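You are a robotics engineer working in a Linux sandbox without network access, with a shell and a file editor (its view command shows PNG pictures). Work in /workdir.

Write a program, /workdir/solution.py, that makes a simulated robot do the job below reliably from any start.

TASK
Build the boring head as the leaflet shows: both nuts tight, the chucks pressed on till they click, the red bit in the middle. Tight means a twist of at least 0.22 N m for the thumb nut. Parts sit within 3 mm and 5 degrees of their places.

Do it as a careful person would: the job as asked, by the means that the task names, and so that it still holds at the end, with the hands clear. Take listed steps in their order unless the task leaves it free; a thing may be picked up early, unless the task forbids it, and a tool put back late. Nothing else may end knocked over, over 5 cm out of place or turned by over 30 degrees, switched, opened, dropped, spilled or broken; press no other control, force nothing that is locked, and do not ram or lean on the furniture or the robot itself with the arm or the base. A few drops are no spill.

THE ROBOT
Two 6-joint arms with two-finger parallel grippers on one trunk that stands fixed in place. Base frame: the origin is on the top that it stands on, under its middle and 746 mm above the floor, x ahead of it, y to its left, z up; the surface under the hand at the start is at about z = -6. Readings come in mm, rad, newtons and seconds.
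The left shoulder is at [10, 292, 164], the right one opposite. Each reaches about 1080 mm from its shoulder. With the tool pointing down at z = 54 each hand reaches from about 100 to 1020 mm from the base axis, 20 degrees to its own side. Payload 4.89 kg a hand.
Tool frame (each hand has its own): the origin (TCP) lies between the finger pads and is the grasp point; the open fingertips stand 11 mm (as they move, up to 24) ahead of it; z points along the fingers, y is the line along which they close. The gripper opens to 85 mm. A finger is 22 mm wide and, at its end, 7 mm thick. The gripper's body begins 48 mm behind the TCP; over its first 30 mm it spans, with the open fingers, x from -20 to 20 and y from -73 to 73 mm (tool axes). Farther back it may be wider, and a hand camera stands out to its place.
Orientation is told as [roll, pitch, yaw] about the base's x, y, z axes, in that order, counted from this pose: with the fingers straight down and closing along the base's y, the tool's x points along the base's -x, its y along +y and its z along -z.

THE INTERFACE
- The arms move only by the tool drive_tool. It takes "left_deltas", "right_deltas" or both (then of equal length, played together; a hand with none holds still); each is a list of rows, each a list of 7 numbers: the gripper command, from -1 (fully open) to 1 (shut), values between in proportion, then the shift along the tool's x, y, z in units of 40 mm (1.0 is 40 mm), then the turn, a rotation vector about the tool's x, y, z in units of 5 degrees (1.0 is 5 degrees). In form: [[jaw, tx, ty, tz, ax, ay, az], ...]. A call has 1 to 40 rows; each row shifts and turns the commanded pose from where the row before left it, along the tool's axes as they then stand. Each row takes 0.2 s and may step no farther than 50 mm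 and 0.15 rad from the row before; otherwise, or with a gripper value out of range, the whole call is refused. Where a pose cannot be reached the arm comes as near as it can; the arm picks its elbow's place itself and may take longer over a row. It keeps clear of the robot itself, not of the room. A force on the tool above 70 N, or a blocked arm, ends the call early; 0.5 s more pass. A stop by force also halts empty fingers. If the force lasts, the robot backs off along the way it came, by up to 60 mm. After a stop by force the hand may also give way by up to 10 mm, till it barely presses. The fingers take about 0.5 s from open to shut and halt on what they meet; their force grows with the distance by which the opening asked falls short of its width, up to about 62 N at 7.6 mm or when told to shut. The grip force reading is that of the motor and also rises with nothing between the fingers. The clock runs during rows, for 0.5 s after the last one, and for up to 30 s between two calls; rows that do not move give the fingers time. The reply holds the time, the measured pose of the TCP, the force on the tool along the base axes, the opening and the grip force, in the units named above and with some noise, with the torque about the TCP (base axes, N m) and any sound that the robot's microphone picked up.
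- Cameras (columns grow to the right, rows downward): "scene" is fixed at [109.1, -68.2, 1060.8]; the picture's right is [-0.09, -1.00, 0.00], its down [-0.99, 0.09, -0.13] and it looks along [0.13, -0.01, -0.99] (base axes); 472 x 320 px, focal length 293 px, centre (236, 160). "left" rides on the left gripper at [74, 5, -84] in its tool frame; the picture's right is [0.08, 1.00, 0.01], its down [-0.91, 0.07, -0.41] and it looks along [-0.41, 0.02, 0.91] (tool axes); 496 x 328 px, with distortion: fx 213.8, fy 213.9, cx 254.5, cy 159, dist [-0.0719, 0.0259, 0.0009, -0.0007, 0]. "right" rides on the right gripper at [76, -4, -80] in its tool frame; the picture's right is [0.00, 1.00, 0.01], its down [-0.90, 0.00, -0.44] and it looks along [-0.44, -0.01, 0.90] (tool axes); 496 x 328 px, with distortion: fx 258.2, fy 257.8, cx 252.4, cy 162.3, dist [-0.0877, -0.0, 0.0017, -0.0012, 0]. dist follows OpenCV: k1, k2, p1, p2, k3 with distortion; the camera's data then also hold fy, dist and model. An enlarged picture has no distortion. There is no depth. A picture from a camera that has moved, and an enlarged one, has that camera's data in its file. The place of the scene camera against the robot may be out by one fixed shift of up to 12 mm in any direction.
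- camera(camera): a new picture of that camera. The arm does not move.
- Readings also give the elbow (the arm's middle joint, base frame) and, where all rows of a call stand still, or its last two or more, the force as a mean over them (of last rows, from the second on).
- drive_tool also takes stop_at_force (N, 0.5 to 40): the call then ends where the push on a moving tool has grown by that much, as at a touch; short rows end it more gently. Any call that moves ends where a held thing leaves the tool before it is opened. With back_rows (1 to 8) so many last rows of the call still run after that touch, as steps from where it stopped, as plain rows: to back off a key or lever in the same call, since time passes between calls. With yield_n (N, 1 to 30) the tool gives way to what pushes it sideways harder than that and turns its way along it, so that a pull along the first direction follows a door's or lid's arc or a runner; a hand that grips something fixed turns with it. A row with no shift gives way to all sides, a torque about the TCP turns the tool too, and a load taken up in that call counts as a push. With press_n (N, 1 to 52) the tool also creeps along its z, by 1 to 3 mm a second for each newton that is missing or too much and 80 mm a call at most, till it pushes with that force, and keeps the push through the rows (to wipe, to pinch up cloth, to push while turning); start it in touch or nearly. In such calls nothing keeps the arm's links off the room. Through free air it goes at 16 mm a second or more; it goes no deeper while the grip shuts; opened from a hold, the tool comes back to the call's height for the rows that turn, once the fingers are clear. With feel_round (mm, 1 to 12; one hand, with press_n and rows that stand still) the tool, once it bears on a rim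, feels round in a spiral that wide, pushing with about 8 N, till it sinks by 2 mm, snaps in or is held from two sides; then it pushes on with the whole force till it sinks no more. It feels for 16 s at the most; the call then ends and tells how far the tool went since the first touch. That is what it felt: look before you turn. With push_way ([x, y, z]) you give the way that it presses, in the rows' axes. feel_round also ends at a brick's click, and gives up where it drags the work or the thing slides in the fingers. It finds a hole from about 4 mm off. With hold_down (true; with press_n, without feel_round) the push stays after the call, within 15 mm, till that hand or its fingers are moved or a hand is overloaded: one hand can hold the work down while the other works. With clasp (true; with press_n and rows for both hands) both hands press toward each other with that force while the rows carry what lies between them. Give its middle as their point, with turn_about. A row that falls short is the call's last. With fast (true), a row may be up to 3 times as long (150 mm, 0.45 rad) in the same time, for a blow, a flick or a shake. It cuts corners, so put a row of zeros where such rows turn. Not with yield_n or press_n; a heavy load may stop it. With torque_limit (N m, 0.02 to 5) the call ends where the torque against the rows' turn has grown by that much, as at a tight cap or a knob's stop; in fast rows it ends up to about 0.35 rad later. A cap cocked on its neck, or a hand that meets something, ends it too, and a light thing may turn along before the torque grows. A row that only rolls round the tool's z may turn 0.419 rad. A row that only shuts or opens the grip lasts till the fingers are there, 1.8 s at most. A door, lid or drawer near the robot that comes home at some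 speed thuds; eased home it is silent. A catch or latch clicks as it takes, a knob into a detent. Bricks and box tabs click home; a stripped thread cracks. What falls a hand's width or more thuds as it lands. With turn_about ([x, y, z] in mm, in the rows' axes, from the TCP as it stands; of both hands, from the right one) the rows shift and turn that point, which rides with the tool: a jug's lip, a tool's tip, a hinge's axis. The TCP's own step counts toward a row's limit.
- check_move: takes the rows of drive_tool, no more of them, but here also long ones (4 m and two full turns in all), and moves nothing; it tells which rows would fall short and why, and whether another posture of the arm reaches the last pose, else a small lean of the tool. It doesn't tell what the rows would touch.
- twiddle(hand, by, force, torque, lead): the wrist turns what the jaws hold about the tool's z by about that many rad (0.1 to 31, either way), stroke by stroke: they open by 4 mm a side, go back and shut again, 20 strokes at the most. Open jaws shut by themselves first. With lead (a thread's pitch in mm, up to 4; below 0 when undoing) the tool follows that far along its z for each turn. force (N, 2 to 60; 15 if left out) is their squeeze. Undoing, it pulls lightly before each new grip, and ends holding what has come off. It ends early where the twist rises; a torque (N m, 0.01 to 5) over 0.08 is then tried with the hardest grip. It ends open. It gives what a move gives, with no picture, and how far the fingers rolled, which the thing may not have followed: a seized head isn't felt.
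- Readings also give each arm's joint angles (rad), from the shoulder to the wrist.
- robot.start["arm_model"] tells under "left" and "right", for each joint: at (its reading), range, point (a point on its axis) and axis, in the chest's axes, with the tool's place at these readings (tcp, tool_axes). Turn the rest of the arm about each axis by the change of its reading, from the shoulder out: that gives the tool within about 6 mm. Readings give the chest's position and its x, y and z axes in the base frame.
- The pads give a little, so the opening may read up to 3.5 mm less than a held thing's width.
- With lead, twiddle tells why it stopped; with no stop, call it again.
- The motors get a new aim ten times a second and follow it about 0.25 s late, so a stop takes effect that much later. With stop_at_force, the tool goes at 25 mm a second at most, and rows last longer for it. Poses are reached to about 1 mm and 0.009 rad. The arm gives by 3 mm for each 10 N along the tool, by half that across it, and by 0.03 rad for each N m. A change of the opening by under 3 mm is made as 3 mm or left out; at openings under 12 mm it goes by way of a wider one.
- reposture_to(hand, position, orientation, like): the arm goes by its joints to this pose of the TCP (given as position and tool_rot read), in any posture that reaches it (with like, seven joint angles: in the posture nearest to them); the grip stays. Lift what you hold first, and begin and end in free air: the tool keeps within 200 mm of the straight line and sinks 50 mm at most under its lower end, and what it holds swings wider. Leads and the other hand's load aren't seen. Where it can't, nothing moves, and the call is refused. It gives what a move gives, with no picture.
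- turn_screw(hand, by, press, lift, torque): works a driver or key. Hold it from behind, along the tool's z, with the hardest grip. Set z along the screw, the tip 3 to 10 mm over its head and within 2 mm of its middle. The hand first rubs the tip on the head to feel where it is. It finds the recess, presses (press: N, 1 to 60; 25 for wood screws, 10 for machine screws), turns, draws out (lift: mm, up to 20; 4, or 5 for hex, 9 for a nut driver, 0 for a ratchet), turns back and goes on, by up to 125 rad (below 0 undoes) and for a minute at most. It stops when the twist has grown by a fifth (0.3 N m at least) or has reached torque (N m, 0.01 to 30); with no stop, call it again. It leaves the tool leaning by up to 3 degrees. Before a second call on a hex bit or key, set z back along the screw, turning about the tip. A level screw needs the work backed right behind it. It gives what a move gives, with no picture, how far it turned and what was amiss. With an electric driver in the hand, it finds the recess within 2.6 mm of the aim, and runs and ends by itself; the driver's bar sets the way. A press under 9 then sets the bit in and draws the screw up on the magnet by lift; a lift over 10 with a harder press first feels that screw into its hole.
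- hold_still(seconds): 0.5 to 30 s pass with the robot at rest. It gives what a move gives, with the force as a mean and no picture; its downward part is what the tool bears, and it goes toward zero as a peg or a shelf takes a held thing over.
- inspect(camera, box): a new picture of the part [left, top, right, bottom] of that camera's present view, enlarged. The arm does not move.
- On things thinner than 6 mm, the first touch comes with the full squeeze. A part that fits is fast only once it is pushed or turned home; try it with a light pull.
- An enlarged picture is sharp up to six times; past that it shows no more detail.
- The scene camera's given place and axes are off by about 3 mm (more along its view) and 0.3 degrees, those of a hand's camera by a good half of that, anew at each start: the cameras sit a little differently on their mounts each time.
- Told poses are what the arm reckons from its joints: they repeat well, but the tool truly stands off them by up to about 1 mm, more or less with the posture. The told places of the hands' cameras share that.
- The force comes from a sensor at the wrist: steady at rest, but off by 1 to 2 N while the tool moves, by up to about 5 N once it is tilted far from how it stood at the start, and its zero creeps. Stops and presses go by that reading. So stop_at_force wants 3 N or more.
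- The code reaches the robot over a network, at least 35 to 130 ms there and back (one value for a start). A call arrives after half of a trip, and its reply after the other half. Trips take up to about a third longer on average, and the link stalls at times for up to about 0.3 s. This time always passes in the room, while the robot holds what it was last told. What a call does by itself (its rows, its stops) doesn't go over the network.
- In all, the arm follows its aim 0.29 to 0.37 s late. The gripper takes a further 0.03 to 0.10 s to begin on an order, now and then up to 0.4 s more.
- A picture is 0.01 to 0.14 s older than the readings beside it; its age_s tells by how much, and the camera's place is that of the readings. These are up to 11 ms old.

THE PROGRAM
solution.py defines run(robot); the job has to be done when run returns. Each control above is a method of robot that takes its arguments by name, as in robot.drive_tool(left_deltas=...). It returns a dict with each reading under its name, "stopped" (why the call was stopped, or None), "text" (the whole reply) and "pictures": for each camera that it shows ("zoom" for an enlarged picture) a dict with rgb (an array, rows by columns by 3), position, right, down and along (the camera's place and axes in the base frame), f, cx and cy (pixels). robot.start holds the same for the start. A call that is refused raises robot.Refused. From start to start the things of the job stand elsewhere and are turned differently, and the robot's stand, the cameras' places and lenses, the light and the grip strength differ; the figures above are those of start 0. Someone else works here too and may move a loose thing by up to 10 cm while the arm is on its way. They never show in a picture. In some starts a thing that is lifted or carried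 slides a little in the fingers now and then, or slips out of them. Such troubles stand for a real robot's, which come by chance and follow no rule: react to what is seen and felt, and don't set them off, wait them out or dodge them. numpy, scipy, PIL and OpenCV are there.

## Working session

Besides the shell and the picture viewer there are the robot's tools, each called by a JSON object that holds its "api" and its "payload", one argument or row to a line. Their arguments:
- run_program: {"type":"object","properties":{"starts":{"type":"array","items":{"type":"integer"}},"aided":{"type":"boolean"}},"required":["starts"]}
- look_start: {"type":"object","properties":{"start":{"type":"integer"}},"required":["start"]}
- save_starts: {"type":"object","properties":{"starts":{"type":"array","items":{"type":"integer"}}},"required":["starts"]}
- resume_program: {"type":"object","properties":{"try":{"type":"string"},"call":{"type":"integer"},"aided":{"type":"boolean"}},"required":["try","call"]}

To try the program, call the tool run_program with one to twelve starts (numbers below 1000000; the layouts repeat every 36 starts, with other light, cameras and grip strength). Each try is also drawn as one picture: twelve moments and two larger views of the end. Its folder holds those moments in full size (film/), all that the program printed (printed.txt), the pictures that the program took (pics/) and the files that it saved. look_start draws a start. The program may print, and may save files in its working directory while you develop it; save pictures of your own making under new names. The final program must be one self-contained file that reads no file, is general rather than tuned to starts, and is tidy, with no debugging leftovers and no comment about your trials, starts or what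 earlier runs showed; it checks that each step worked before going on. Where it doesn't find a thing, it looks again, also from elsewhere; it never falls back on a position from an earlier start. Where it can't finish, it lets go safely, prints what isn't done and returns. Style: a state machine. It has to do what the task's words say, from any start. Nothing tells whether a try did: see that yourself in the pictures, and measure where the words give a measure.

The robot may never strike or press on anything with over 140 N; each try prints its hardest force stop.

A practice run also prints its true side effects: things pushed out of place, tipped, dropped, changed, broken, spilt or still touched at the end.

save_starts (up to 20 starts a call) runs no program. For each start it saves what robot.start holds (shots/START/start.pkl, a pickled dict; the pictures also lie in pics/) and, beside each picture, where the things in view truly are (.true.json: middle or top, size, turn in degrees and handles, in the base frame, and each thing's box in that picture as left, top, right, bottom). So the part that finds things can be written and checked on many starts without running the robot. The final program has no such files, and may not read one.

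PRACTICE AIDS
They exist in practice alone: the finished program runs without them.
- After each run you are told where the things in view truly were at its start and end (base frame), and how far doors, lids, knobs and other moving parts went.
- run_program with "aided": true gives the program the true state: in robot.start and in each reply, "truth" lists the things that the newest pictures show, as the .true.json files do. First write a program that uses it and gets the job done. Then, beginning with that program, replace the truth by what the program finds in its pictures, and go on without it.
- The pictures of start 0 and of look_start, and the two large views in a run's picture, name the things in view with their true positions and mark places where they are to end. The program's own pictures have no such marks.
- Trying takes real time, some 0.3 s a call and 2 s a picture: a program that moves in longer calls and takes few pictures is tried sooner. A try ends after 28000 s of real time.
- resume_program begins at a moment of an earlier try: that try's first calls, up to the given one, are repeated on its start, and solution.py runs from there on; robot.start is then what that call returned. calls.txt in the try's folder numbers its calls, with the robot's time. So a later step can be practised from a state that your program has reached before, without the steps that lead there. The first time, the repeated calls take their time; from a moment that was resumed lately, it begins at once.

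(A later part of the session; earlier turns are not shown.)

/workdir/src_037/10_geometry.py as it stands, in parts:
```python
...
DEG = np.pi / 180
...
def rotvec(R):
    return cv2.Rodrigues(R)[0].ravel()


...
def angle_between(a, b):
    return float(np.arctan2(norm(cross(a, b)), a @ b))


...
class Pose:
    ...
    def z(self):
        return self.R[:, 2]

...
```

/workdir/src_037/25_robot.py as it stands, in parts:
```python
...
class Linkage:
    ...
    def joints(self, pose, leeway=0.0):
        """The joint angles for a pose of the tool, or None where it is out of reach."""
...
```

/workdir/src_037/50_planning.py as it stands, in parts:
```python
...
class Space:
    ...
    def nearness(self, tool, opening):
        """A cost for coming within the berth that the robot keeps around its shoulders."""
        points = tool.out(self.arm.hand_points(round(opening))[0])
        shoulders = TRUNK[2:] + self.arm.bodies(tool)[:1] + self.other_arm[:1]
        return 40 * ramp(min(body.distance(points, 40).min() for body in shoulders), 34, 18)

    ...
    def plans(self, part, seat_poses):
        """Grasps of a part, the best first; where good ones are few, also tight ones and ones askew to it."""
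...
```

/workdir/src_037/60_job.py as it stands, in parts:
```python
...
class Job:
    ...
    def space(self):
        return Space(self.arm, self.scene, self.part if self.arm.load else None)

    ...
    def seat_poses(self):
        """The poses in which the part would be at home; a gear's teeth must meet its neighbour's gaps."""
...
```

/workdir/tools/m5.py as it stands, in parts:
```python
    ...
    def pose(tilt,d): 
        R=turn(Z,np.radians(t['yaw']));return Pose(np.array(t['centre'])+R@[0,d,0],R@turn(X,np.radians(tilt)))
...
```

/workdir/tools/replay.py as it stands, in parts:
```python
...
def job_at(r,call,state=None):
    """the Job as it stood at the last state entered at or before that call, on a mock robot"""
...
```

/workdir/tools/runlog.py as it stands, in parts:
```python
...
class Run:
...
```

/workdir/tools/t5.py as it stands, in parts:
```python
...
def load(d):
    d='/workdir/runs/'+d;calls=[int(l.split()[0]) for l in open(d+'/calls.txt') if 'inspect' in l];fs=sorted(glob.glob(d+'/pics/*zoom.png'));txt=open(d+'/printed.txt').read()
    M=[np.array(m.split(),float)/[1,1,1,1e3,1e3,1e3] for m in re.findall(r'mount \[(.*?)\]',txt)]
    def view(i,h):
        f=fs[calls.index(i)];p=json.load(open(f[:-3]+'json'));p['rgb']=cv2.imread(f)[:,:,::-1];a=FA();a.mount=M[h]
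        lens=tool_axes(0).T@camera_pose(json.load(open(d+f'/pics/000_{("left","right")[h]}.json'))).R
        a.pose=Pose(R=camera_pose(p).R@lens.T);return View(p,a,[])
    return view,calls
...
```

```bash
cd /workdir && n=$(grep -n "shut to 19.3" runs/037_start123/printed.txt | head -1 | cut -d: -f1); sed -n "$((n-42)),$((n))p" runs/037_start123/printed.txt | cut -c1-200; echo; sed -n "147,375p" runs/037_start144/printed.txt | grep -v "found  LACKS\|>SEARCH\|plans\|     x " | cut -c1-200
```

```text
   plans 200 11.4s 16.4 (18, 24, 46, -0.5) o32 False
   confirm chuck 0.71 [ 412.3 -156.9    9. ] t93 y-120 moved [-1.   0.4  0.2] TRUE[ 0.7 -0.1 -1. ] t92
1674s #712 >APPROACH l chuck
   plans 205 11.7s 16.2 (18, 24, 46, -0.5) o32 False
   confirm chuck 0.70 [ 412.4 -156.9    9. ] t93 y-120 moved [ 0.1 -0.1  0. ] TRUE[ 0.6 -0.1 -1. ] t92
   plans 205 10.8s 15.9 (18, 24, 46, -0.5) o32 False
   PLAN 16 (18, 24, 46, -0.5) o32 lean47 skew0
1702s #717 >PICK l chuck
  #718 dr stop_5 p[ 422.3 -141.2   25.2] F[1 3 3] o31.6  
1710s #722 >LAY_DOWN l chuck
  #725 dr stop_4 p[ 405.6 -167.9   39. ] F[-1  0  1] o16.0 TOUCH 
1722s #728 >EXAMINE l chuck
   plans 32 1.9s 1.5 (18, 20, 0, 0) o32 True
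   plans 32 1.8s 1.4 (18, 20, 0, 0) o32 True
   confirm chuck 0.76 [ 405.3 -149.9   21.5] t0 y-0 moved [-0.3  0.8  0.2] TRUE[ 0.7  0.9 -0.5] t0
1731s #734 >APPROACH l chuck
   plans 32 2.0s 1.0 (18, 20, 0, 0) o32 True
   confirm chuck 0.74 [ 405.5 -150.    21.5] t0 y-0 moved [ 0.2 -0.1  0. ] TRUE[ 0.5  1.  -0.5] t0
   plans 32 1.8s 1.0 (18, 20, 0, 0) o32 True
   PLAN 1 (18, 20, 0, 0) o32 lean0 skew0
1740s #739 >PICK l chuck
  #740 dr stop_5 p[ 404.1 -150.1   42.6] F[-1  1  2] o31.9  
1747s #744 >INSERT l chuck
  #748 dr stop_7 p[288.9 -67.9 108.3] F[0 0 2] o17.1 TOUCH 
  #749 dr press22 p[288.3 -67.7 107.3] F[-2  2 23] o17.1  ['heard: snap']
   foot-home chuck [0.1 0.2 0.5]
1762s #751 >FASTEN l chuck
1762s #751 >CHECK l chuck
   fit check chuck 0.77 [288.4 -66.9  85.8] t0 y15 moved [0.1 0.4 0.3]
The chuck at +0 mm is seated.
   checked TRUE[0.7 0.3 0.5] t0
1764s #754 >EXAMINE l chuck
   plans 106 14.9s 61.7 (46, 23, 90, 1.5) o71 False
   plans 45 6.0s 64.8 (46, 23, 90, 1.5) o71 False
   confirm chuck 0.71 [ 181.2 -424.2    9. ] t93 y-65 moved [1.  1.  0.5] TRUE[0.8 0.2 0. ] t93
1801s #762 >APPROACH r chuck
   plans 65 6.5s 65.0 (46, 23, 90, 1.5) o71 False
   confirm chuck 0.71 [ 181.2 -424.3    9. ] t93 y-65 moved [-0.  -0.1  0. ] TRUE[0.8 0.3 0. ] t93
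   plans 65 6.3s 63.7 (46, 23, 90, 1.5) o71 False
   PLAN 64 (46, 23, 90, 1.5) o71 lean30 skew24
1832s #768 >PICK r chuck
  #769 dr stop_5 p[ 191.8 -423.3   25.9] F[ 0 -1  0] o71.1  
PICK: the fingers shut to 19.3 mm, which is not the chuck's width

DROPPED: spindle 0.75 [283.7 -13.8 129.1] t0 y20
INSERT: let go
458s #299 >RECOVER l spindle
461s #302 >EXAMINE l spindle
   confirm spindle 0.00 [283.7 -13.8  52.2] t0 y20 moved [0. 0. 0.] TRUE[  6.3 -44.2  -5.2] t0
DOUBT:  spindle 0.00 [283.7 -13.8  52.2] t0 y20
   found spindle 0.53 [276.7  31.8  29.3] t0 y-2 LACKS ['spindle']
   confirm spindle 0.50 [276.7  31.3  24.2] t7 y-3 moved [ 0.  -0.5 -5.1] TRUE[-0.7 -1.3 -1.2] t15
DOUBT:  spindle 0.50 [276.7  31.3  24.2] t7 y-3
   found black bit 0.74 [ 282.9 -380.4   31.1] t0 y-0; spindle 0.51 [269.7  29.1  25.6] t37 y-140 LACKS ['spindle']
   confirm spindle 0.49 [276.6  31.6  21.7] t6 y19 moved [ 6.9  2.5 -4. ] TRUE[-0.6 -1.6  1.3] t15
DOUBT:  spindle 0.49 [276.6  31.6  21.7] t6 y19
   found spindle 0.52 [286.7  19.6  25.7] t37 y178 LACKS ['spindle']
   confirm spindle 0.29 [286.7  19.6  25.7] t37 y178 moved [0. 0. 0.] TRUE[-10.7  10.4  -2.7] t15
DOUBT:  spindle 0.29 [286.7  19.6  25.7] t37 y178
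   found spindle 0.46 [267.6  35.7  14.5] t113 y-25 LACKS ['spindle']
   found red bit 0.69 [ 274.6 -418.6   31.1] t0 y0 LACKS ['spindle']
   found black bit 0.72 [ 267.1 -455.6   31.1] t0 y0 LACKS ['spindle']
846s #446 >EXAMINE r spindle
   confirm spindle 0.75 [ 436.9 -195.7   23.3] t0 y2 moved [ 0.1 -0.  -0.5] TRUE[ 0.1 -0.3  0.7] t0
870s #452 >APPROACH r spindle
   confirm spindle 0.75 [ 436.9 -195.6   23.8] t0 y2 moved [0.  0.1 0.5] TRUE[ 0.1 -0.4  0.2] t0
   PLAN 1 (10, 30, 0, 0) o23 lean0 skew0
877s #457 >PICK r spindle
  #458 dr stop_5 p[ 437.3 -195.3   46.4] F[1 1 1] o23.1  
884s #462 >INSERT r spindle
  #466 dr stop_7 p[283.  -94.7  70.3] F[ 0  0 -2] o9.1 TOUCH 
   foot-home spindle [0.2 0.2 0.4]
894s #468 >FASTEN r spindle
  #472 dr stop_4 p[282.2 -95.   63. ] F[1 1 1] o24.4 TOUCH 
  #474 dr press52 p[282.2 -95.   63.5] F[ 0 -1 55] o9.1  
   touch +0.30
910s #476 >CHECK r spindle
   fit check spindle 0.77 [282.4 -95.1  48.6] t0 y24 moved [-0.1  0.3  1.6]
The spindle at +0 mm is seated.
   checked TRUE[-0.4  0.4 -0.1] t0
   confirm spindle 0.44 [276.2  32.5  21.4] t0 y19 moved [ 8.6 -3.2  6.8] TRUE[-0.2 -2.5  1.6] t15
DOUBT:  spindle 0.44 [276.2  32.5  21.4] t0 y19
   confirm cover 0.91 [490.3  -6.1   8.1] t0 y77 moved [ 0.3 -0.2 -0.6] TRUE[-0.3  0.1 -0.1] t0
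   confirm nut 0.73 [190.4  20.7   1.4] t0 y0 moved [ 0.5 -0.2  1. ] TRUE[-0.4  0.3 -0.4] t0
   confirm chuck 0.71 [ 359.2 -312.5    3.5] t93 y109 moved [-1.7 -0.4  0.6] TRUE[-0.2  0.5 -0.5] t93
   confirm nut 0.72 [ 217.2 -251.6    1.4] t0 y0 moved [-1.   1.2  1.4] TRUE[-0.2 -0.4 -0.4] t0
   confirm chuck 0.77 [ 143.4 -160.1    3.5] t93 y58 moved [0.6 0.4 1.3] TRUE[-0.4  0.1 -0.5] t93
   confirm chuck 0.75 [180.5 -86.8   3.5] t93 y72 moved [ 0.2 -0.1  0.7] TRUE[-0.5 -0.2 -0.5] t93
   confirm washer 0.82 [ 297.2 -290.9   21.3] t0 y0 moved [ 1.  -0.7  3.7] TRUE[-0.2 -0.1 -0.3] t0
   confirm washer 0.79 [ 289.2 -332.7   21.2] t0 y0 moved [-0.6  0.2  0.2] TRUE[-0.2 -0.3 -0.2] t0
   confirm black bit 0.72 [ 280.7 -379.5   32.3] t0 y-0 moved [-2.3  0.9  1.2] TRUE[-0.7  0.5 -1.3] t0
   confirm red bit 0.69 [ 273.8 -416.9   32. ] t0 y0 moved [-0.8  1.8  0.9] TRUE[ 0.2 -0.1 -1. ] t0
   confirm black bit 0.74 [ 266.8 -454.    32.3] t0 y0 moved [-0.3  1.6  1.2] TRUE[ 0.2  0.  -1.3] t0
   found spindle 0.56 [276.2  32.5  23.8] t0 y-2 LACKS []
1014s #581 >EXAMINE r spindle
   confirm spindle 0.44 [276.2  32.4  21.4] t0 y20 moved [ 0.1 -0.1 -2.4] TRUE[-0.2 -2.4  1.6] t15
DOUBT:  spindle 0.44 [276.2  32.4  21.4] t0 y20
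   found spindle 0.53 [277.   31.7  29.1] t0 y-2 LACKS ['spindle']
   confirm spindle 0.45 [276.7  32.5  21.6] t3 y19 moved [-0.3  0.8 -7.5] TRUE[-0.7 -2.5  1.4] t15
DOUBT:  spindle 0.45 [276.7  32.5  21.6] t3 y19
   found spindle 0.58 [246.4 -16.6  20. ] t37 y134 LACKS []
1373s #695 >EXAMINE r spindle
   confirm spindle 0.00 [246.4 -16.6  20. ] t37 y134 moved [0. 0. 0.] TRUE[29.6 46.6  3. ] t15
DOUBT:  spindle 0.00 [246.4 -16.6  20. ] t37 y134
   found spindle 0.60 [275.9  32.6  24.1] t0 y-4 LACKS []
1406s #707 >EXAMINE r spindle
   confirm spindle 0.46 [275.4  31.6  25.9] t5 y-3 moved [-0.6 -0.9  1.8] TRUE[ 0.6 -1.6 -2.9] t15
DOUBT:  spindle 0.46 [275.4  31.6  25.9] t5 y-3
   found red bit 0.71 [ 272.2 -416.6   31.2] t0 y-0 LACKS ['spindle']
1846s #891 >EXAMINE r spindle
   confirm spindle 0.46 [276.1  32.5  23.1] t0 y20 moved [ 0.7  0.8 -2.8] TRUE[-0.1 -2.5 -0.1] t15
1858s #897 >APPROACH r spindle
   confirm spindle 0.48 [276.2  32.5  23.3] t0 y-3 moved [ 0.1 -0.   0.3] TRUE[-0.2 -2.5 -0.3] t15
   PLAN 1 (10, 30, 0, 0) o23 lean0 skew0
1867s #902 >PICK r spindle
  #903 dr stop_5 p[276.7  33.   45.7] F[1 1 0] o23.1  
1875s #907 >INSERT r spindle
  #911 dr stop_7 p[ 275.6 -131.8   79.6] F[ 0  1 -3] o9.1 TOUCH 
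  #912 dr press10 p[ 275.  -133.8   78.8] F[ 0 -1  7] o9.1  
  #913 dr stop_10 p[ 275.  -133.7   78.8] F[ 0  0 -3] o9.1 TOUCH 
  #914 dr press8 feel_3 p[ 274.5 -134.8   74.7] F[ 1  1 -2] o9.1 SANK [': [-0.3, -1.5, -4.4]']
  #915 dr press22 p[ 275.7 -134.3   73.9] F[ 2  2 17] o9.1  
   foot-home spindle [-1.9 -4.   4.4]
1904s #917 >FASTEN r spindle
  #921 dr stop_4 p[ 276.2 -132.8   63.1] F[0 0 1] o24.4 TOUCH 
  #923 dr press52 p[ 275.8 -132.7   63.2] F[ 1  1 55] o9.6  
   touch -0.00
1920s #925 >CHECK r spindle
   fit check spindle 0.80 [ 276.  -132.6   48.4] t0 y-13 moved [0.6 0.2 1.3]
The spindle at -38 mm is seated.
```

```bash
cd /workdir && grep -m1 "found housing" runs/037_start123/printed.txt | tr ';' '\n' | grep chuck; grep -n "DROPPED" runs/037_start123/printed.txt; for d in runs/033_start123 runs/023_start51 runs/022_start15; do echo $d; grep -m1 "found housing" $d/printed.txt | tr ';' '\n' | grep chuck; done; ls runs/037_start123/pics | sed -n '1p;$p'; grep -h "PLAN [3-9][0-9]" runs/02[5-9]*/printed.txt runs/03*/printed.txt | sort | uniq -c | sort -k3 -n | tail -40
```

```text
 chuck 0.69 [ 180.3 -425.2    8.5] t93 y-64
 chuck 0.59 [477.9 244.    8.6] t93 y164
 washer 0.68 [ 332.6 -253.    28.3] t0 y-0 LACKS ['chuck']
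280:DROPPED: nut 0.73 [ 181.6 -268.4   62. ] t0 y0
386:DROPPED: chuck 0.74 [ 412.7 -183.6   38.4] t93 y35
runs/033_start123
 chuck 0.67 [ 179.8 -424.9    9. ] t93 y-64
 chuck 0.67 [477.9 244.1   7.8] t93 y163
 washer 0.68 [ 338.2 -311.    24.1] t20 y-99 LACKS ['chuck']
runs/023_start51
 chuck 0.66 [479.9 243.3   8. ] t93 y164
 chuck 0.59 [ 181.4 -424.9    8.6] t93 y-65
 chuck 0.48 [ 100.4 -261.6    6.5] t93 y173
 washer 0.59 [ 339.2 -310.8   25.4] t20 y-111 LACKS ['chuck', 'red bit', 'black bit']
runs/022_start15
 chuck 0.58 [478.2 244.5   8.6] t93 y163
 chuck 0.48 [ 102.3 -260.3    7. ] t93 y170
 washer 0.59 [ 340.3 -310.    23.6] t20 y-111 LACKS ['spindle', 'chuck', 'red bit', 'black bit']
000_left.json
879_zoom.png
      1    PLAN 40 (46, 23, 90, 7) o64 lean30 skew0
      1    PLAN 40 (56, 15, 135, 3) o61 lean45 skew0
      2    PLAN 40 (46, 23, 90, 7) o61 lean3 skew0
      2    PLAN 40 (46, 23, 90, 7) o62 lean3 skew0
      1    PLAN 41 (10, 44, 75, 2) o15 lean41 skew0
      1    PLAN 41 (46, 23, 90, 1.5) o59 lean30 skew0
      1    PLAN 41 (46, 23, 90, 1.5) o62 lean30 skew0
      1    PLAN 41 (46, 23, 90, 7) o56 lean3 skew0
      1    PLAN 41 (46, 23, 90, 7) o58 lean3 skew0
      1    PLAN 41 (46, 23, 90, 7) o60 lean3 skew0
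      2    PLAN 41 (46, 23, 90, 1.5) o60 lean15 skew0
      3    PLAN 41 (46, 23, 90, 1.5) o58 lean30 skew0
      4    PLAN 41 (46, 23, 90, 7) o57 lean3 skew0
      1    PLAN 42 (10, 14, 135, -6.3) o24 lean44 skew0
      1    PLAN 42 (46, 23, 90, 5) o59 lean30 skew0
      1    PLAN 42 (46, 23, 90, 5) o59 lean45 skew0
      1    PLAN 42 (46, 23, 90, 5) o64 lean15 skew0
      1    PLAN 42 (46, 23, 90, 7) o58 lean15 skew0
      1    PLAN 43 (46, 23, 90, 5) o64 lean15 skew0
      1    PLAN 44 (18, 30, 90, 2.2) o32 lean15 skew0
      1    PLAN 47 (26, 13.4, 45, 5.7) o39 lean45 skew0
      1    PLAN 48 (26, 13.4, 45, 5.7) o39 lean45 skew0
      1    PLAN 48 (70, 35, 90, 2.6) o85 lean1 skew12
      1    PLAN 51 (10, 14, 135, -6.3) o20 lean44 skew24
      1    PLAN 51 (10, 43, 98, 4) o25 lean16 skew0
      1    PLAN 51 (10, 44, 75, 2) o23 lean39 skew0
      3    PLAN 51 (10, 43, 98, 4) o25 lean15 skew0
      1    PLAN 52 (10, 43, 98, 4) o23 lean16 skew0
      1    PLAN 52 (29.3, 13.5, 180, 0) o43 lean0 skew0
      1    PLAN 53 (18, 36, 46, -0.5) o43 lean47 skew24
      1    PLAN 53 (46, 23, 90, 5) o60 lean45 skew0
      1    PLAN 54 (46, 23, 90, 5) o60 lean45 skew0
      1    PLAN 55 (18, 30, 90, 2.2) o33 lean15 skew0
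      1    PLAN 55 (21, 4, 90, 7) o48 lean2 skew12
      1    PLAN 56 (44, 18, 113, 7) o58 lean14 skew0
      1    PLAN 57 (21, -3, 90, 4) o46 lean6 skew12
      1    PLAN 61 (21, 12, 135, 1) o46 lean42 skew24
      1    PLAN 64 (46, 23, 90, 1.5) o71 lean30 skew24
      1    PLAN 66 (18, 41, 65, 3) o32 lean28 skew0
      1    PLAN 71 (21, 8, 115, 4) o35 lean23 skew0
```

```bash
cd /workdir && for d in runs/021_start15 runs/022_start15 runs/023_start51 runs/033_start123; do echo "== $d $(grep -c 'is seated' $d/printed.txt)"; n=$(grep -nE "confirm chuck .* \[ 1[5-9][0-9]\.?[0-9]? +-42" $d/printed.txt | head -1 | cut -d: -f1); [ -n "$n" ] && sed -n "$((n-3)),$((n+22))p" $d/printed.txt | cut -c1-190; done
```

```text
== runs/021_start15 13
1371s #631 >EXAMINE r chuck
   plans 0 1.3s
   plans 1 0.4s 53.7 (46, 23, 90, 5) o59 False
   confirm chuck 0.69 [ 181.9 -423.8    8.5] t93 y-65 moved [0.2 0.6 1.1] TRUE[ 0.1 -0.2  0.5] t93
1388s #637 >APPROACH r chuck
   plans 1 0.4s 54.0 (46, 23, 90, 5) o59 False
   confirm chuck 0.69 [ 182.  -423.7    8.5] t93 y-65 moved [0.1 0.1 0. ] TRUE[-0.  -0.3  0.5] t93
   plans 1 0.4s 53.2 (46, 23, 90, 5) o59 False
     x 3 right hand would fall short: row 3 (row 3: the arm would meet the robot's body; short by 54.0 mm and 0.0 rad; another posture of the arm reaches the l
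1394s #641 >PICK r chuck
  #642 dr stop_5 p[ 185.4 -420.2   82.2] F[2 1 1] o59.2  ["right hand out of reach, approached as far as the arm can: row 2 (row 2: the arm would meet the robot's body; short by 4.0 mm and 0
PICK: the fingers met something over the chuck
1397s #642 >RECOVER r chuck
1400s #645 >EXAMINE r chuck
   plans 0 1.7s
   plans 1 0.4s 53.3 (46, 23, 90, 5) o59 False
   confirm chuck 0.66 [ 181.7 -423.8    8.5] t93 y-65 moved [-0.3 -0.2  0. ] TRUE[ 0.3 -0.2  0.5] t93
1411s #651 >APPROACH r chuck
   plans 1 0.4s 54.5 (46, 23, 90, 5) o59 False
     x 26 right hand would fall short: row 4, 5, 6, 7, 8, 9, 10, 11, 12, 13, 14, 15, 16, 17, 18, 19, 20, 21, 22, 23, 24, 25, 26 (row 4: the arm would meet the r
APPROACH: the right hand has no way to take the chuck
1411s #652 >RECOVER r chuck
1414s #655 >EXAMINE r chuck
   plans 0 0.8s
   plans 8 1.2s 41.4 (46, 23, 90, 1.5) o59 False
   confirm chuck 0.63 [ 103.4 -257.2    8.5] t93 y174 moved [-0.3 -0.1  0. ] TRUE[-0.4  0.2  0.5] t93
== runs/022_start15 17
358s #205 >SEARCH r chuck
   found chuck 0.53 [ 182.  -422.5    7.8] t93 y-65 LACKS ['chuck']
365s #211 >SEARCH r chuck
   confirm chuck 0.66 [ 181.7 -424.1    8.6] t93 y-65 moved [-0.2 -1.6  0.8] TRUE[0.3 0.1 0.4] t93
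386s #219 >EXAMINE r bearing
   plans 32 0.9s 2.3 (26, 5, 0, 0) o39 True
   plans 16 0.4s 1.8 (26, 5, 0, 0) o39 True
   confirm bearing 0.76 [ 119.9 -118.5    4.5] t0 y0 moved [0.1 0.4 0.3] TRUE[0.1 0.5 0.5] t0
393s #225 >APPROACH r bearing
   plans 16 0.4s 1.4 (26, 5, 0, 0) o39 True
   confirm bearing 0.76 [ 120.  -118.4    4.5] t0 y-0 moved [0.1 0.1 0. ] TRUE[0.  0.4 0.5] t0
   plans 16 0.5s 1.5 (26, 5, 0, 0) o39 True
   PLAN 1 (26, 5, 0, 0) o39 lean0 skew0
399s #230 >PICK r bearing
  #231 dr stop_5 p[ 119.5 -118.4   27.3] F[0 0 1] o39.1  
406s #235 >INSERT r bearing
  #239 dr stop_7 p[ 288.9 -106.1   52.1] F[0 0 1] o25.2 TOUCH 
   foot-home bearing [0.2 0.  1.1]
414s #241 >FASTEN r bearing
  #245 dr stop_4 p[ 289.9 -105.8   57.9] F[0 0 2] o0.0 TOUCH 
  #247 dr press52 p[ 290.  -105.4   57.8] F[ 0 -1 54] o0.0  
   touch +0.03
426s #249 >CHECK r bearing
   fit check bearing 0.74 [ 288.9 -106.2   27.5] t0 y15 moved [-0.  -0.1 -0.5]
The bearing at -39 mm is seated.
   checked TRUE[-0.9  0.1  0. ] t0
== runs/023_start51 17
1412s #671 >EXAMINE r chuck
   plans 107 17.5s 60.2 (46, 23, 90, 1.5) o71 False
   plans 46 7.2s 60.4 (46, 23, 90, 1.5) o71 False
   confirm chuck 0.71 [ 181.4 -424.7    9.1] t93 y-65 moved [-0.   0.2  0.5] TRUE[ 0.6  0.7 -0.1] t93
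1447s #677 >APPROACH r chuck
   plans 63 7.6s 61.2 (46, 23, 90, 1.5) o71 False
   confirm chuck 0.69 [ 181.5 -424.6    9.1] t93 y-65 moved [0.1 0.1 0. ] TRUE[ 0.5  0.6 -0.1] t93
   plans 63 7.5s 60.1 (46, 23, 90, 1.5) o71 False
   PLAN 60 (46, 23, 90, 1.5) o71 lean35 skew12
1478s #683 >PICK r chuck
  #684 dr stop_5 p[ 192.9 -420.9   25.8] F[ 0 -1  0] o70.8  
1486s #688 >LAY_DOWN r chuck
  #692 dr stop_4 p[ 414.4 -184.6   32.7] F[0 0 1] o47.2 TOUCH 
1503s #695 >EXAMINE r chuck
   plans 101 6.8s 34.8 (18, 30, 90, 7) o32 False
   plans 123 5.1s 15.6 (18, 24, 46, -0.5) o32 False
   confirm chuck 0.73 [ 407.8 -189.2    9.1] t93 y130 moved [-5.5 -5.  -3.2] TRUE[ 0.2  1.2 -1.1] t92
1520s #701 >APPROACH r chuck
   plans 62 3.4s 16.2 (18, 24, 46, -0.5) o32 False
   confirm chuck 0.67 [ 407.7 -189.3    9.1] t93 y131 moved [-0.1 -0.1  0. ] TRUE[ 0.3  1.3 -1.1] t92
   plans 62 3.5s 15.9 (18, 24, 46, -0.5) o32 False
   PLAN 16 (18, 24, 46, -0.5) o32 lean47 skew0
1533s #706 >PICK r chuck
  #707 dr stop_5 p[ 420.7 -202.9   26.1] F[-2  0  0] o31.5  
1540s #711 >LAY_DOWN r chuck
  #714 dr stop_4 p[ 405.2 -152.8   40.2] F[ 3 -2  3] o16.5 TOUCH 
== runs/033_start123 6
```

```bash
cd /workdir && grep -A4 -E "PLAN .*skew(1|2)[0-9]" runs/02[2-9]*/printed.txt runs/03*/printed.txt | grep -E "PLAN|PICK:|LAY_DOWN|>INSERT" | cut -c1-150
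export OMP_NUM_THREADS=1 OPENBLAS_NUM_THREADS=1; cat > /tmp/e2.py <<'E'
exec(open('/workdir/tools/replay.py').read())
r=Run('037_start123');j=job_at(r,768,'PICK');j.arm=j.arms[1];sp=j.space();P=sp.plans(j.part,j.seat_poses())
for p in P:
    print(f'{p.cost:.1f} {tuple(p.grip)} o{p.opening:.0f} lean{angle_between(p.tool.z,-Z)/DEG:.0f} skew{norm(rotvec((p.tool*p.load.hold).R@j.part.pose.R.T))/DEG:.0f} near{sp.nearness(p.tool,p.opening):.0f} z{p.tool.z.round(2)} x{p.tool.R[:,0].round(2)} q{j.arm.joints(p.tool).round(2)}')
E
python3 /tmp/e2.py
```

```text
runs/022_start11/printed.txt:   PLAN 76 (21, 12, 135, 1) o46 lean42 skew24
runs/022_start11/printed.txt-PICK: the fingers shut to 22.8 mm, which is not the chuck's width
runs/022_start11/printed.txt:   PLAN 71 (21, 12, 135, 1) o46 lean42 skew12
runs/022_start11/printed.txt-1644s #675 >LAY_DOWN r chuck
runs/022_start15/printed.txt:   PLAN 60 (46, 23, 90, 1.5) o71 lean35 skew12
runs/022_start15/printed.txt-PICK: the fingers shut to 47.5 mm, which is not the chuck's width
runs/022_start15/printed.txt:   PLAN 63 (46, 23, 90, 1.5) o71 lean40 skew12
runs/022_start15/printed.txt-2334s #1041 >LAY_DOWN r chuck
runs/023_start51/printed.txt:   PLAN 60 (46, 23, 90, 1.5) o71 lean35 skew12
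runs/023_start51/printed.txt-1486s #688 >LAY_DOWN r chuck
runs/025_start28/printed.txt:   PLAN 57 (21, -3, 90, 4) o46 lean6 skew12
runs/025_start28/printed.txt-PICK: the fingers met something over the chuck
runs/027_start35/printed.txt:   PLAN 53 (18, 36, 46, -0.5) o43 lean47 skew24
runs/027_start35/printed.txt-2226s #936 >LAY_DOWN r chuck
runs/028_start76/printed.txt:   PLAN 55 (21, 4, 90, 7) o48 lean2 skew12
runs/028_start76/printed.txt-2015s #868 >LAY_DOWN l chuck
runs/028_start83/printed.txt:   PLAN 61 (21, 12, 135, 1) o46 lean42 skew24
runs/028_start83/printed.txt-1827s #832 >LAY_DOWN r chuck
runs/037_start123/printed.txt:   PLAN 64 (46, 23, 90, 1.5) o71 lean30 skew24
runs/037_start123/printed.txt-PICK: the fingers shut to 19.3 mm, which is not the chuck's width
runs/037_start147/printed.txt:   PLAN 48 (70, 35, 90, 2.6) o85 lean1 skew12
runs/037_start147/printed.txt-PICK: the fingers shut to 30.1 mm, which is not the red bit's width
runs/037_start147/printed.txt:   PLAN 51 (10, 14, 135, -6.3) o20 lean44 skew24
runs/037_start147/printed.txt-PICK: the red bit has slipped from the fingers
63.7 (46, 23, 90, 1.5, 14, 0, 90, 0) o71 lean30 skew24 near0 z[-0.5  -0.05 -0.86] x[ 0.87 -0.01 -0.5 ] q[-0.52 -0.35  2.74  1.95  1.87  2.69]
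64.3 (46, 23, 90, 1.5, 14, 0, 90, 0) o71 lean35 skew24 near0 z[-0.57 -0.05 -0.82] x[ 0.82 -0.02 -0.57] q[-0.48 -0.23  2.69  1.92  1.89  2.75]
65.1 (46, 23, 90, 5, 15, 11, 90, 0) o71 lean40 skew24 near0 z[-0.64 -0.05 -0.76] x[ 0.77 -0.02 -0.64] q[-0.47 -0.18  2.66  1.86  1.91  2.79]
67.3 (46, 23, 90, 5, 15, 11, 90, 0) o71 lean35 skew24 near3 z[-0.57 -0.05 -0.82] x[ 0.82 -0.02 -0.57] q[-0.5  -0.29  2.71  1.89  1.9   2.73]
68.5 (46, 23, 90, 5, 15, 11, 90, 0) o71 lean50 skew24 near0 z[-0.77 -0.05 -0.64] x[-0.64  0.03  0.76] q[-0.42  0.01  2.57  1.77  1.93 -0.25]
70.7 (21, 12, 135, 1, 11, 0, 0, 0) o47 lean42 skew24 near9 z[-0.46  0.49 -0.74] x[ 0.6  -0.44 -0.67] q[-1.01 -0.13  2.63  1.77  1.7   2.86]
74.1 (46, 23, 90, 7, 13, 6, 90, 0) o71 lean55 skew24 near0 z[-0.82 -0.04 -0.57] x[-0.57  0.03  0.82] q[-0.4   0.13  2.53  1.74  1.94 -0.21]
74.9 (46, 23, 90, 1.5, 14, 0, 90, 0) o59 lean40 skew0 near17 z[-0.57 -0.31 -0.76] x[-0.71 -0.29  0.64] q[-0.22 -0.15  2.68  1.97  2.01 -0.51]
75.2 (46, 23, 90, 1.5, 14, 0, 90, 0) o59 lean35 skew0 near19 z[-0.5  -0.28 -0.82] x[ 0.76  0.32 -0.57] q[-0.27 -0.26  2.73  2.01  1.99  2.55]
75.6 (46, 23, 90, 5, 15, 11, 90, 0) o71 lean55 skew24 near0 z[-0.82 -0.04 -0.57] x[-0.57  0.03  0.82] q[-0.4   0.1   2.52  1.72  1.94 -0.21]
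75.7 (46, 23, 90, 7, 13, 6, 90, 0) o71 lean55 skew12 near6 z[-0.79 -0.21 -0.57] x[-0.57 -0.09  0.82] q[-0.27  0.12  2.54  1.77  2.   -0.26]
76.2 (46, 23, 90, 5, 15, 11, 90, 0) o71 lean50 skew12 near12 z[-0.74 -0.2  -0.64] x[-0.64 -0.1   0.76] q[-0.29  0.01  2.58  1.8   1.99 -0.32]
79.0 (46, 23, 90, 5, 15, 11, 90, 0) o71 lean55 skew12 near8 z[-0.79 -0.21 -0.57] x[-0.57 -0.09  0.82] q[-0.27  0.1   2.54  1.75  2.   -0.26]
79.7 (21, 12, 135, 1, 11, 0, 0, 0) o47 lean42 skew12 near22 z[-0.35  0.57 -0.74] x[ 0.5  -0.56 -0.67] q[-1.16 -0.18  2.66  1.75  1.66  2.91]
80.0 (46, 23, 90, 7, 13, 6, 90, 0) o71 lean60 skew12 near3 z[-0.84 -0.22 -0.5 ] x[-0.5  -0.07  0.86] q[-0.25  0.21  2.49  1.71  2.01 -0.21]
80.0 (46, 23, 90, 5, 15, 11, 90, 0) o71 lean45 skew12 near19 z[-0.68 -0.19 -0.71] x[-0.7  -0.12  0.71] q[-0.32 -0.09  2.63  1.85  1.98 -0.38]
80.3 (46, 23, 90, 5, 15, 11, 90, 0) o71 lean40 skew12 near20 z[-0.62 -0.18 -0.76] x[ 0.75  0.14 -0.64] q[-0.36 -0.19  2.68  1.9   1.97  2.7 ]
82.1 (46, 23, 90, 1.5, 14, 0, 90, 0) o71 lean40 skew12 near21 z[-0.62 -0.18 -0.76] x[-0.75 -0.14  0.64] q[-0.33 -0.13  2.66  1.92  1.96 -0.42]
82.7 (46, 23, 90, 5, 15, 11, 90, 0) o59 lean45 skew0 near40 z[-0.63 -0.33 -0.71] x[-0.66 -0.26  0.71] q[-0.21 -0.1   2.66  1.9   2.04 -0.46]
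83.2 (46, 23, 90, 5, 15, 11, 90, 0) o71 lean35 skew12 near23 z[-0.55 -0.17 -0.82] x[ 0.81  0.15 -0.57] q[-0.4  -0.3   2.73  1.93  1.95  2.63]
83.2 (46, 23, 90, 5, 15, 11, 90, 0) o71 lean60 skew24 near0 z[-0.87 -0.04 -0.5 ] x[-0.5   0.04  0.86] q[-0.39  0.19  2.48  1.67  1.94 -0.17]
92.1 (46, 23, 90, 5, 15, 11, 90, 0) o71 lean45 skew24 near27 z[-0.71 -0.05 -0.71] x[-0.71  0.03  0.71] q[-0.44 -0.08  2.62  1.82  1.92 -0.3 ]
94.5 (46, 23, 90, 1.5, 14, 0, 90, 0) o71 lean40 skew24 near30 z[-0.64 -0.05 -0.76] x[-0.77  0.02  0.64] q[-0.45 -0.13  2.64  1.89  1.9  -0.34]
95.4 (46, 23, 90, 1.5, 14, 0, 90, 0) o71 lean40 skew12 near36 z[-0.49 -0.42 -0.76] x[ 0.63  0.43 -0.64] q[-0.12 -0.17  2.71  2.02  2.06  2.53]
96.5 (46, 23, 90, 1.5, 14, 0, 90, 0) o71 lean40 skew12 near36 z[-0.49 -0.42 -0.76] x[-0.63 -0.43  0.64] q[-0.12 -0.17  2.71  2.02  2.06 -0.61]
96.7 (46, 23, 90, 5, 15, 11, 90, 0) o59 lean40 skew0 near40 z[-0.57 -0.31 -0.76] x[ 0.71  0.29 -0.64] q[-0.25 -0.2   2.7   1.95  2.02  2.61]
97.3 (46, 23, 90, 1.5, 14, 0, 90, 0) o59 lean35 skew0 near40 z[-0.5  -0.28 -0.82] x[-0.76 -0.32  0.57] q[-0.27 -0.26  2.73  2.01  1.99 -0.59]
97.4 (18, 36, 135, -1, 11, 0, 0, 0) o44 lean42 skew12 near40 z[-0.35  0.57 -0.74] x[ 0.5  -0.56 -0.67] q[-1.16 -0.25  2.71  1.72  1.66  2.91]
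97.7 (46, 23, 90, 7, 13, 6, 90, 0) o59 lean55 skew0 near31 z[-0.73 -0.37 -0.57] x[-0.54 -0.2   0.82] q[-0.15  0.11  2.56  1.81  2.07 -0.32]
97.7 (46, 23, 90, 5, 15, 11, 90, 0) o59 lean45 skew0 near40 z[-0.63 -0.33 -0.71] x[-0.66 -0.26  0.71] q[-0.21 -0.1   2.66  1.9   2.04 -0.46]
97.8 (46, 23, 90, 5, 15, 11, 90, 0) o59 lean40 skew0 near40 z[-0.57 -0.31 -0.76] x[-0.71 -0.29  0.64] q[-0.25 -0.2   2.7   1.95  2.02 -0.54]
98.0 (46, 23, 90, 5, 15, 11, 90, 0) o59 lean50 skew0 near37 z[-0.68 -0.35 -0.64] x[-0.6  -0.23  0.76] q[-0.18 -0.    2.61  1.85  2.06 -0.39]
98.4 (21, 12, 135, 1, 11, 0, 0, 0) o47 lean42 skew12 near40 z[-0.45  0.5  -0.74] x[-0.4   0.63  0.67] q[-1.03 -0.14  2.63  1.77  1.7  -0.01]
100.3 (46, 23, 90, 5, 15, 11, 90, 0) o71 lean40 skew12 near40 z[-0.49 -0.42 -0.76] x[ 0.63  0.43 -0.64] q[-0.15 -0.23  2.74  2.    2.08  2.5 ]
100.3 (46, 23, 90, 5, 15, 11, 90, 0) o71 lean45 skew12 near40 z[-0.54 -0.45 -0.71] x[ 0.59  0.4  -0.71] q[-0.1  -0.12  2.69  1.96  2.1   2.59]
100.6 (46, 23, 90, 1.5, 14, 0, 90, 0) o71 lean35 skew12 near40 z[-0.55 -0.17 -0.82] x[-0.81 -0.15  0.57] q[-0.37 -0.24  2.7   1.96  1.94 -0.49]
101.2 (46, 23, 90, 5, 15, 11, 90, 0) o59 lean55 skew0 near33 z[-0.73 -0.37 -0.57] x[-0.54 -0.2   0.82] q[-0.15  0.09  2.56  1.79  2.07 -0.32]
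101.4 (46, 23, 90, 5, 15, 11, 90, 0) o71 lean40 skew12 near40 z[-0.62 -0.18 -0.76] x[-0.75 -0.14  0.64] q[-0.36 -0.19  2.68  1.9   1.97 -0.44]
101.4 (46, 23, 90, 5, 15, 11, 90, 0) o71 lean45 skew12 near40 z[-0.54 -0.45 -0.71] x[-0.59 -0.4   0.71] q[-0.1  -0.12  2.69  1.96  2.1  -0.55]
101.5 (46, 23, 90, 5, 15, 11, 90, 0) o71 lean40 skew12 near40 z[-0.49 -0.42 -0.76] x[-0.63 -0.43  0.64] q[-0.15 -0.23  2.74  2.    2.08 -0.64]
101.5 (21, 12, 135, 1, 11, 0, 0, 0) o47 lean42 skew24 near40 z[-0.5   0.44 -0.74] x[-0.56  0.49  0.67] q[-0.95 -0.13  2.62  1.78  1.72 -0.17]
101.7 (46, 23, 90, 5, 15, 11, 90, 0) o71 lean35 skew12 near40 z[-0.55 -0.17 -0.82] x[-0.81 -0.15  0.57] q[-0.4  -0.3   2.73  1.93  1.95 -0.51]
102.0 (18, 36, 135, -1, 11, 0, 0, 0) o44 lean42 skew24 near40 z[-0.46  0.49 -0.74] x[ 0.6  -0.44 -0.67] q[-0.99 -0.2   2.67  1.75  1.69  2.87]
102.5 (21, 12, 135, 1, 11, 0, 0, 0) o47 lean42 skew24 near40 z[-0.55  0.39 -0.74] x[-0.52  0.53  0.67] q[-0.88 -0.11  2.61  1.78  1.74 -0.06]
102.6 (21, 12, 135, 1, 11, 0, 0, 0) o47 lean42 skew24 near40 z[-0.46  0.49 -0.74] x[-0.6   0.44  0.67] q[-1.01 -0.13  2.63  1.77  1.7  -0.28]
104.4 (46, 23, 90, 5, 15, 11, 90, 0) o59 lean60 skew0 near29 z[-0.77 -0.39 -0.5 ] x[-0.47 -0.17  0.86] q[-0.13  0.17  2.52  1.73  2.08 -0.26]
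104.4 (46, 23, 90, 5, 15, 11, 90, 0) o71 lean50 skew12 near40 z[-0.59 -0.49 -0.64] x[-0.54 -0.35  0.76] q[-0.06 -0.02  2.64  1.9   2.12 -0.47]
104.6 (46, 23, 90, 5, 15, 11, 90, 0) o71 lean45 skew24 near40 z[-0.44 -0.56 -0.71] x[ 0.49  0.51 -0.71] q[ 0.   -0.15  2.73  2.03  2.16  2.48]
104.8 (46, 23, 90, 1.5, 14, 0, 90, 0) o71 lean35 skew24 near40 z[-0.57 -0.05 -0.82] x[-0.82  0.02  0.57] q[-0.48 -0.23  2.69  1.92  1.89 -0.39]
105.5 (46, 23, 90, 5, 15, 11, 90, 0) o71 lean40 skew24 near40 z[-0.64 -0.05 -0.76] x[-0.77  0.02  0.64] q[-0.47 -0.18  2.66  1.86  1.91 -0.35]
105.8 (46, 23, 90, 5, 15, 11, 90, 0) o71 lean45 skew24 near40 z[-0.44 -0.56 -0.71] x[-0.49 -0.51  0.71] q[ 0.   -0.15  2.73  2.03  2.16 -0.66]
108.6 (46, 23, 90, 5, 15, 11, 90, 0) o71 lean50 skew24 near40 z[-0.48 -0.6  -0.64] x[-0.45 -0.46  0.76] q[ 0.05 -0.05  2.69  1.97  2.18 -0.56]
110.0 (46, 23, 90, 7, 13, 6, 90, 0) o71 lean55 skew12 near40 z[-0.64 -0.52 -0.57] x[-0.48 -0.31  0.82] q[-0.03  0.09  2.6   1.86  2.13 -0.39]
111.5 (46, 23, 90, 5, 15, 11, 90, 0) o71 lean55 skew12 near40 z[-0.64 -0.52 -0.57] x[-0.48 -0.31  0.82] q[-0.03  0.07  2.6   1.84  2.13 -0.39]
114.2 (46, 23, 90, 7, 13, 6, 90, 0) o71 lean55 skew24 near40 z[-0.52 -0.64 -0.57] x[-0.41 -0.4   0.82] q[ 0.09  0.07  2.64  1.93  2.2  -0.47]
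115.7 (46, 23, 90, 5, 15, 11, 90, 0) o71 lean55 skew24 near40 z[-0.52 -0.64 -0.57] x[-0.41 -0.4   0.82] q[ 0.09  0.05  2.64  1.9   2.2  -0.47]
117.2 (46, 23, 90, 7, 13, 6, 90, 0) o71 lean60 skew12 near40 z[-0.68 -0.54 -0.5 ] x[-0.43 -0.26  0.86] q[-0.    0.18  2.55  1.8   2.15 -0.32]
118.6 (46, 23, 90, 5, 15, 11, 90, 0) o71 lean60 skew12 near40 z[-0.68 -0.54 -0.5 ] x[-0.43 -0.26  0.86] q[-0.    0.16  2.55  1.77  2.15 -0.32]
121.4 (46, 23, 90, 7, 13, 6, 90, 0) o71 lean60 skew24 near40 z[-0.55 -0.67 -0.5 ] x[-0.36 -0.35  0.86] q[ 0.12  0.16  2.6   1.86  2.22 -0.39]
122.8 (46, 23, 90, 5, 15, 11, 90, 0) o71 lean60 skew24 near40 z[-0.55 -0.67 -0.5 ] x[-0.36 -0.35  0.86] q[ 0.12  0.14  2.59  1.84  2.22 -0.39]
```

```bash
cd /workdir && grep -c "no way to park" runs/02[5-9]*/printed.txt runs/03*/printed.txt | grep -v ":0"; grep -h -E "^[A-Z_]+: " runs/02[7-9]*/printed.txt runs/03*/printed.txt | grep -v "DOUBT\|DROPPED\|let go\|FLIPPED" | sed -E 's/[0-9]+\.?[0-9]*/N/g' | sort | uniq -c | sort -rn | cut -c1-170; cat tools/mkres.py
```

```text
runs/027_start35/printed.txt:1
runs/033_start120/printed.txt:8
runs/035_start132/printed.txt:10
runs/037_start123/printed.txt:13
     16 PICK: the chuck has slipped from the fingers
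     13 EXAMINE: there is no place from which to see the cover
     12 SEARCH: there is no way to park the left arm
     12 LAY_DOWN: the chuck has slipped from the fingers
     11 INSERT: the bearing stands N mm over its seat
     10 SURVEY: there is no way to park the right arm
      9 CHECK: the spindle in its bearing is not seen in its place
      8 SEARCH: there is no way to park the right arm
      8 PICK: the fingers shut to N mm, which is not the bearing's width
      7 PICK: the bearing has slipped from the fingers
      7 APPROACH: the right hand has no way to take the cover
      6 APPROACH: the right hand has no way to take the black bit
      6 APPROACH: the left hand has no way to take the black bit
      5 INSERT: the spindle stands N mm over its seat
      5 APPROACH: the left hand has no way to take the cover
      4 PICK: the spindle has slipped from the fingers
      4 PICK: the cover has slipped from the fingers
      4 INSERT: the red bit has slipped from the fingers
      4 APPROACH: the right hand has no way to take the bearing
      3 PICK: the fingers shut to N mm, which is not the chuck's width
      3 INSERT: the washer has slipped from the fingers
      3 INSERT: the black bit has slipped from the fingers
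      3 FASTEN: the left hand did not get where it was sent (out of reach)
      3 APPROACH: the left hand has no way to take the bearing
      2 PICK: the spindle in its bearing has slipped from the fingers
      2 PICK: the nut has slipped from the fingers
      2 PICK: the fingers met something over the chuck
      2 INSERT: the spindle has slipped from the fingers
      2 INSERT: the nut has slipped from the fingers
      2 INSERT: the cover has slipped from the fingers
      2 INSERT: the bearing has slipped from the fingers
      2 EXAMINE: there is no way to park the left arm
      2 APPROACH: the right hand has no way to take the red bit
      2 APPROACH: the right hand has no way to take the chuck
      2 APPROACH: the left hand has no way to take the red bit
      1 PICK: the red bit has slipped from the fingers
      1 PICK: the fingers shut to N mm, which is not the red bit's width
      1 PICK: the fingers met something over the washer
      1 LAY_DOWN: the spindle has slipped from the fingers
      1 LAY_DOWN: the nut has slipped from the fingers
      1 LAY_DOWN: the bearing has slipped from the fingers
      1 INSERT: the cover stands N mm over its seat
      1 INSERT: the chuck has slipped from the fingers
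      1 APPROACH: the right hand has no way to take the nut
      1 APPROACH: the left hand has no way to take the washer
      1 APPROACH: the left hand did not get where it was sent (stopped in row N (left hand): the arm was blocked (arm near the robot's body); the commanded pose is now th
# mkres.py RUN CALL : writes exp/res.py, which carries the job on from that call with the scene as it then stood
exec(open('/workdir/tools/replay.py').read())
r=Run(sys.argv[1]);j=job_at(r,int(sys.argv[2]));sc=j.scene
d=dict(th=[(t.kind.name,t.pose.p.tolist(),t.pose.R.tolist(),float(t.scale),float(t.score),sc.seated.index(t) if t in sc.seated else -1) for t in sc.things],todo=len(sc.todo),table=float(sc.table),scale=sc.scale,arms=[(a.mount.tolist(),a.offset.tolist()) for a in r.arms.values()])
open('/workdir/exp/res.py','w').write(f'''

_D = {d!r}
STOP_AT = {int(sys.argv[3]) if len(sys.argv)>3 else 0}
def _survey(j):
    KK = {{k.name: k for k in list(globals().values()) if isinstance(k, Kind)}}; sc = j.scene; S = []
    for k, p, R, s, q, i in _D['th']:
        t = Thing(KK[k], Pose(np.array(p), np.array(R)), s); t.score = q; sc.things.append(t)
        if i >= 0: S.append((i, t))
    sc.seated = [t for i, t in sorted(S)]; sc.table, sc.scale, sc.todo = _D['table'], _D['scale'], SEATS[len(SEATS) - _D['todo']:]
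    sc.place_bench(Pose(j.housing.pose.p, attitude(wrap(j.housing.pose.yaw - np.pi / 2, np.pi)))); sc.unseen[:] = False; j.lost_at = j.housing.middle
    for a, (m, o) in zip(j.arms, _D['arms']):
        a.mount, a.offset, a.calibrated = np.array(m), np.array(o), True; a.pose = a.pose.shifted(a.offset)
    return State.CHOOSE
Job.survey = _survey
_choose = Job.choose
Job.choose = lambda j: State.FINISH if len(j.scene.todo) <= STOP_AT else _choose(j)
''')
```

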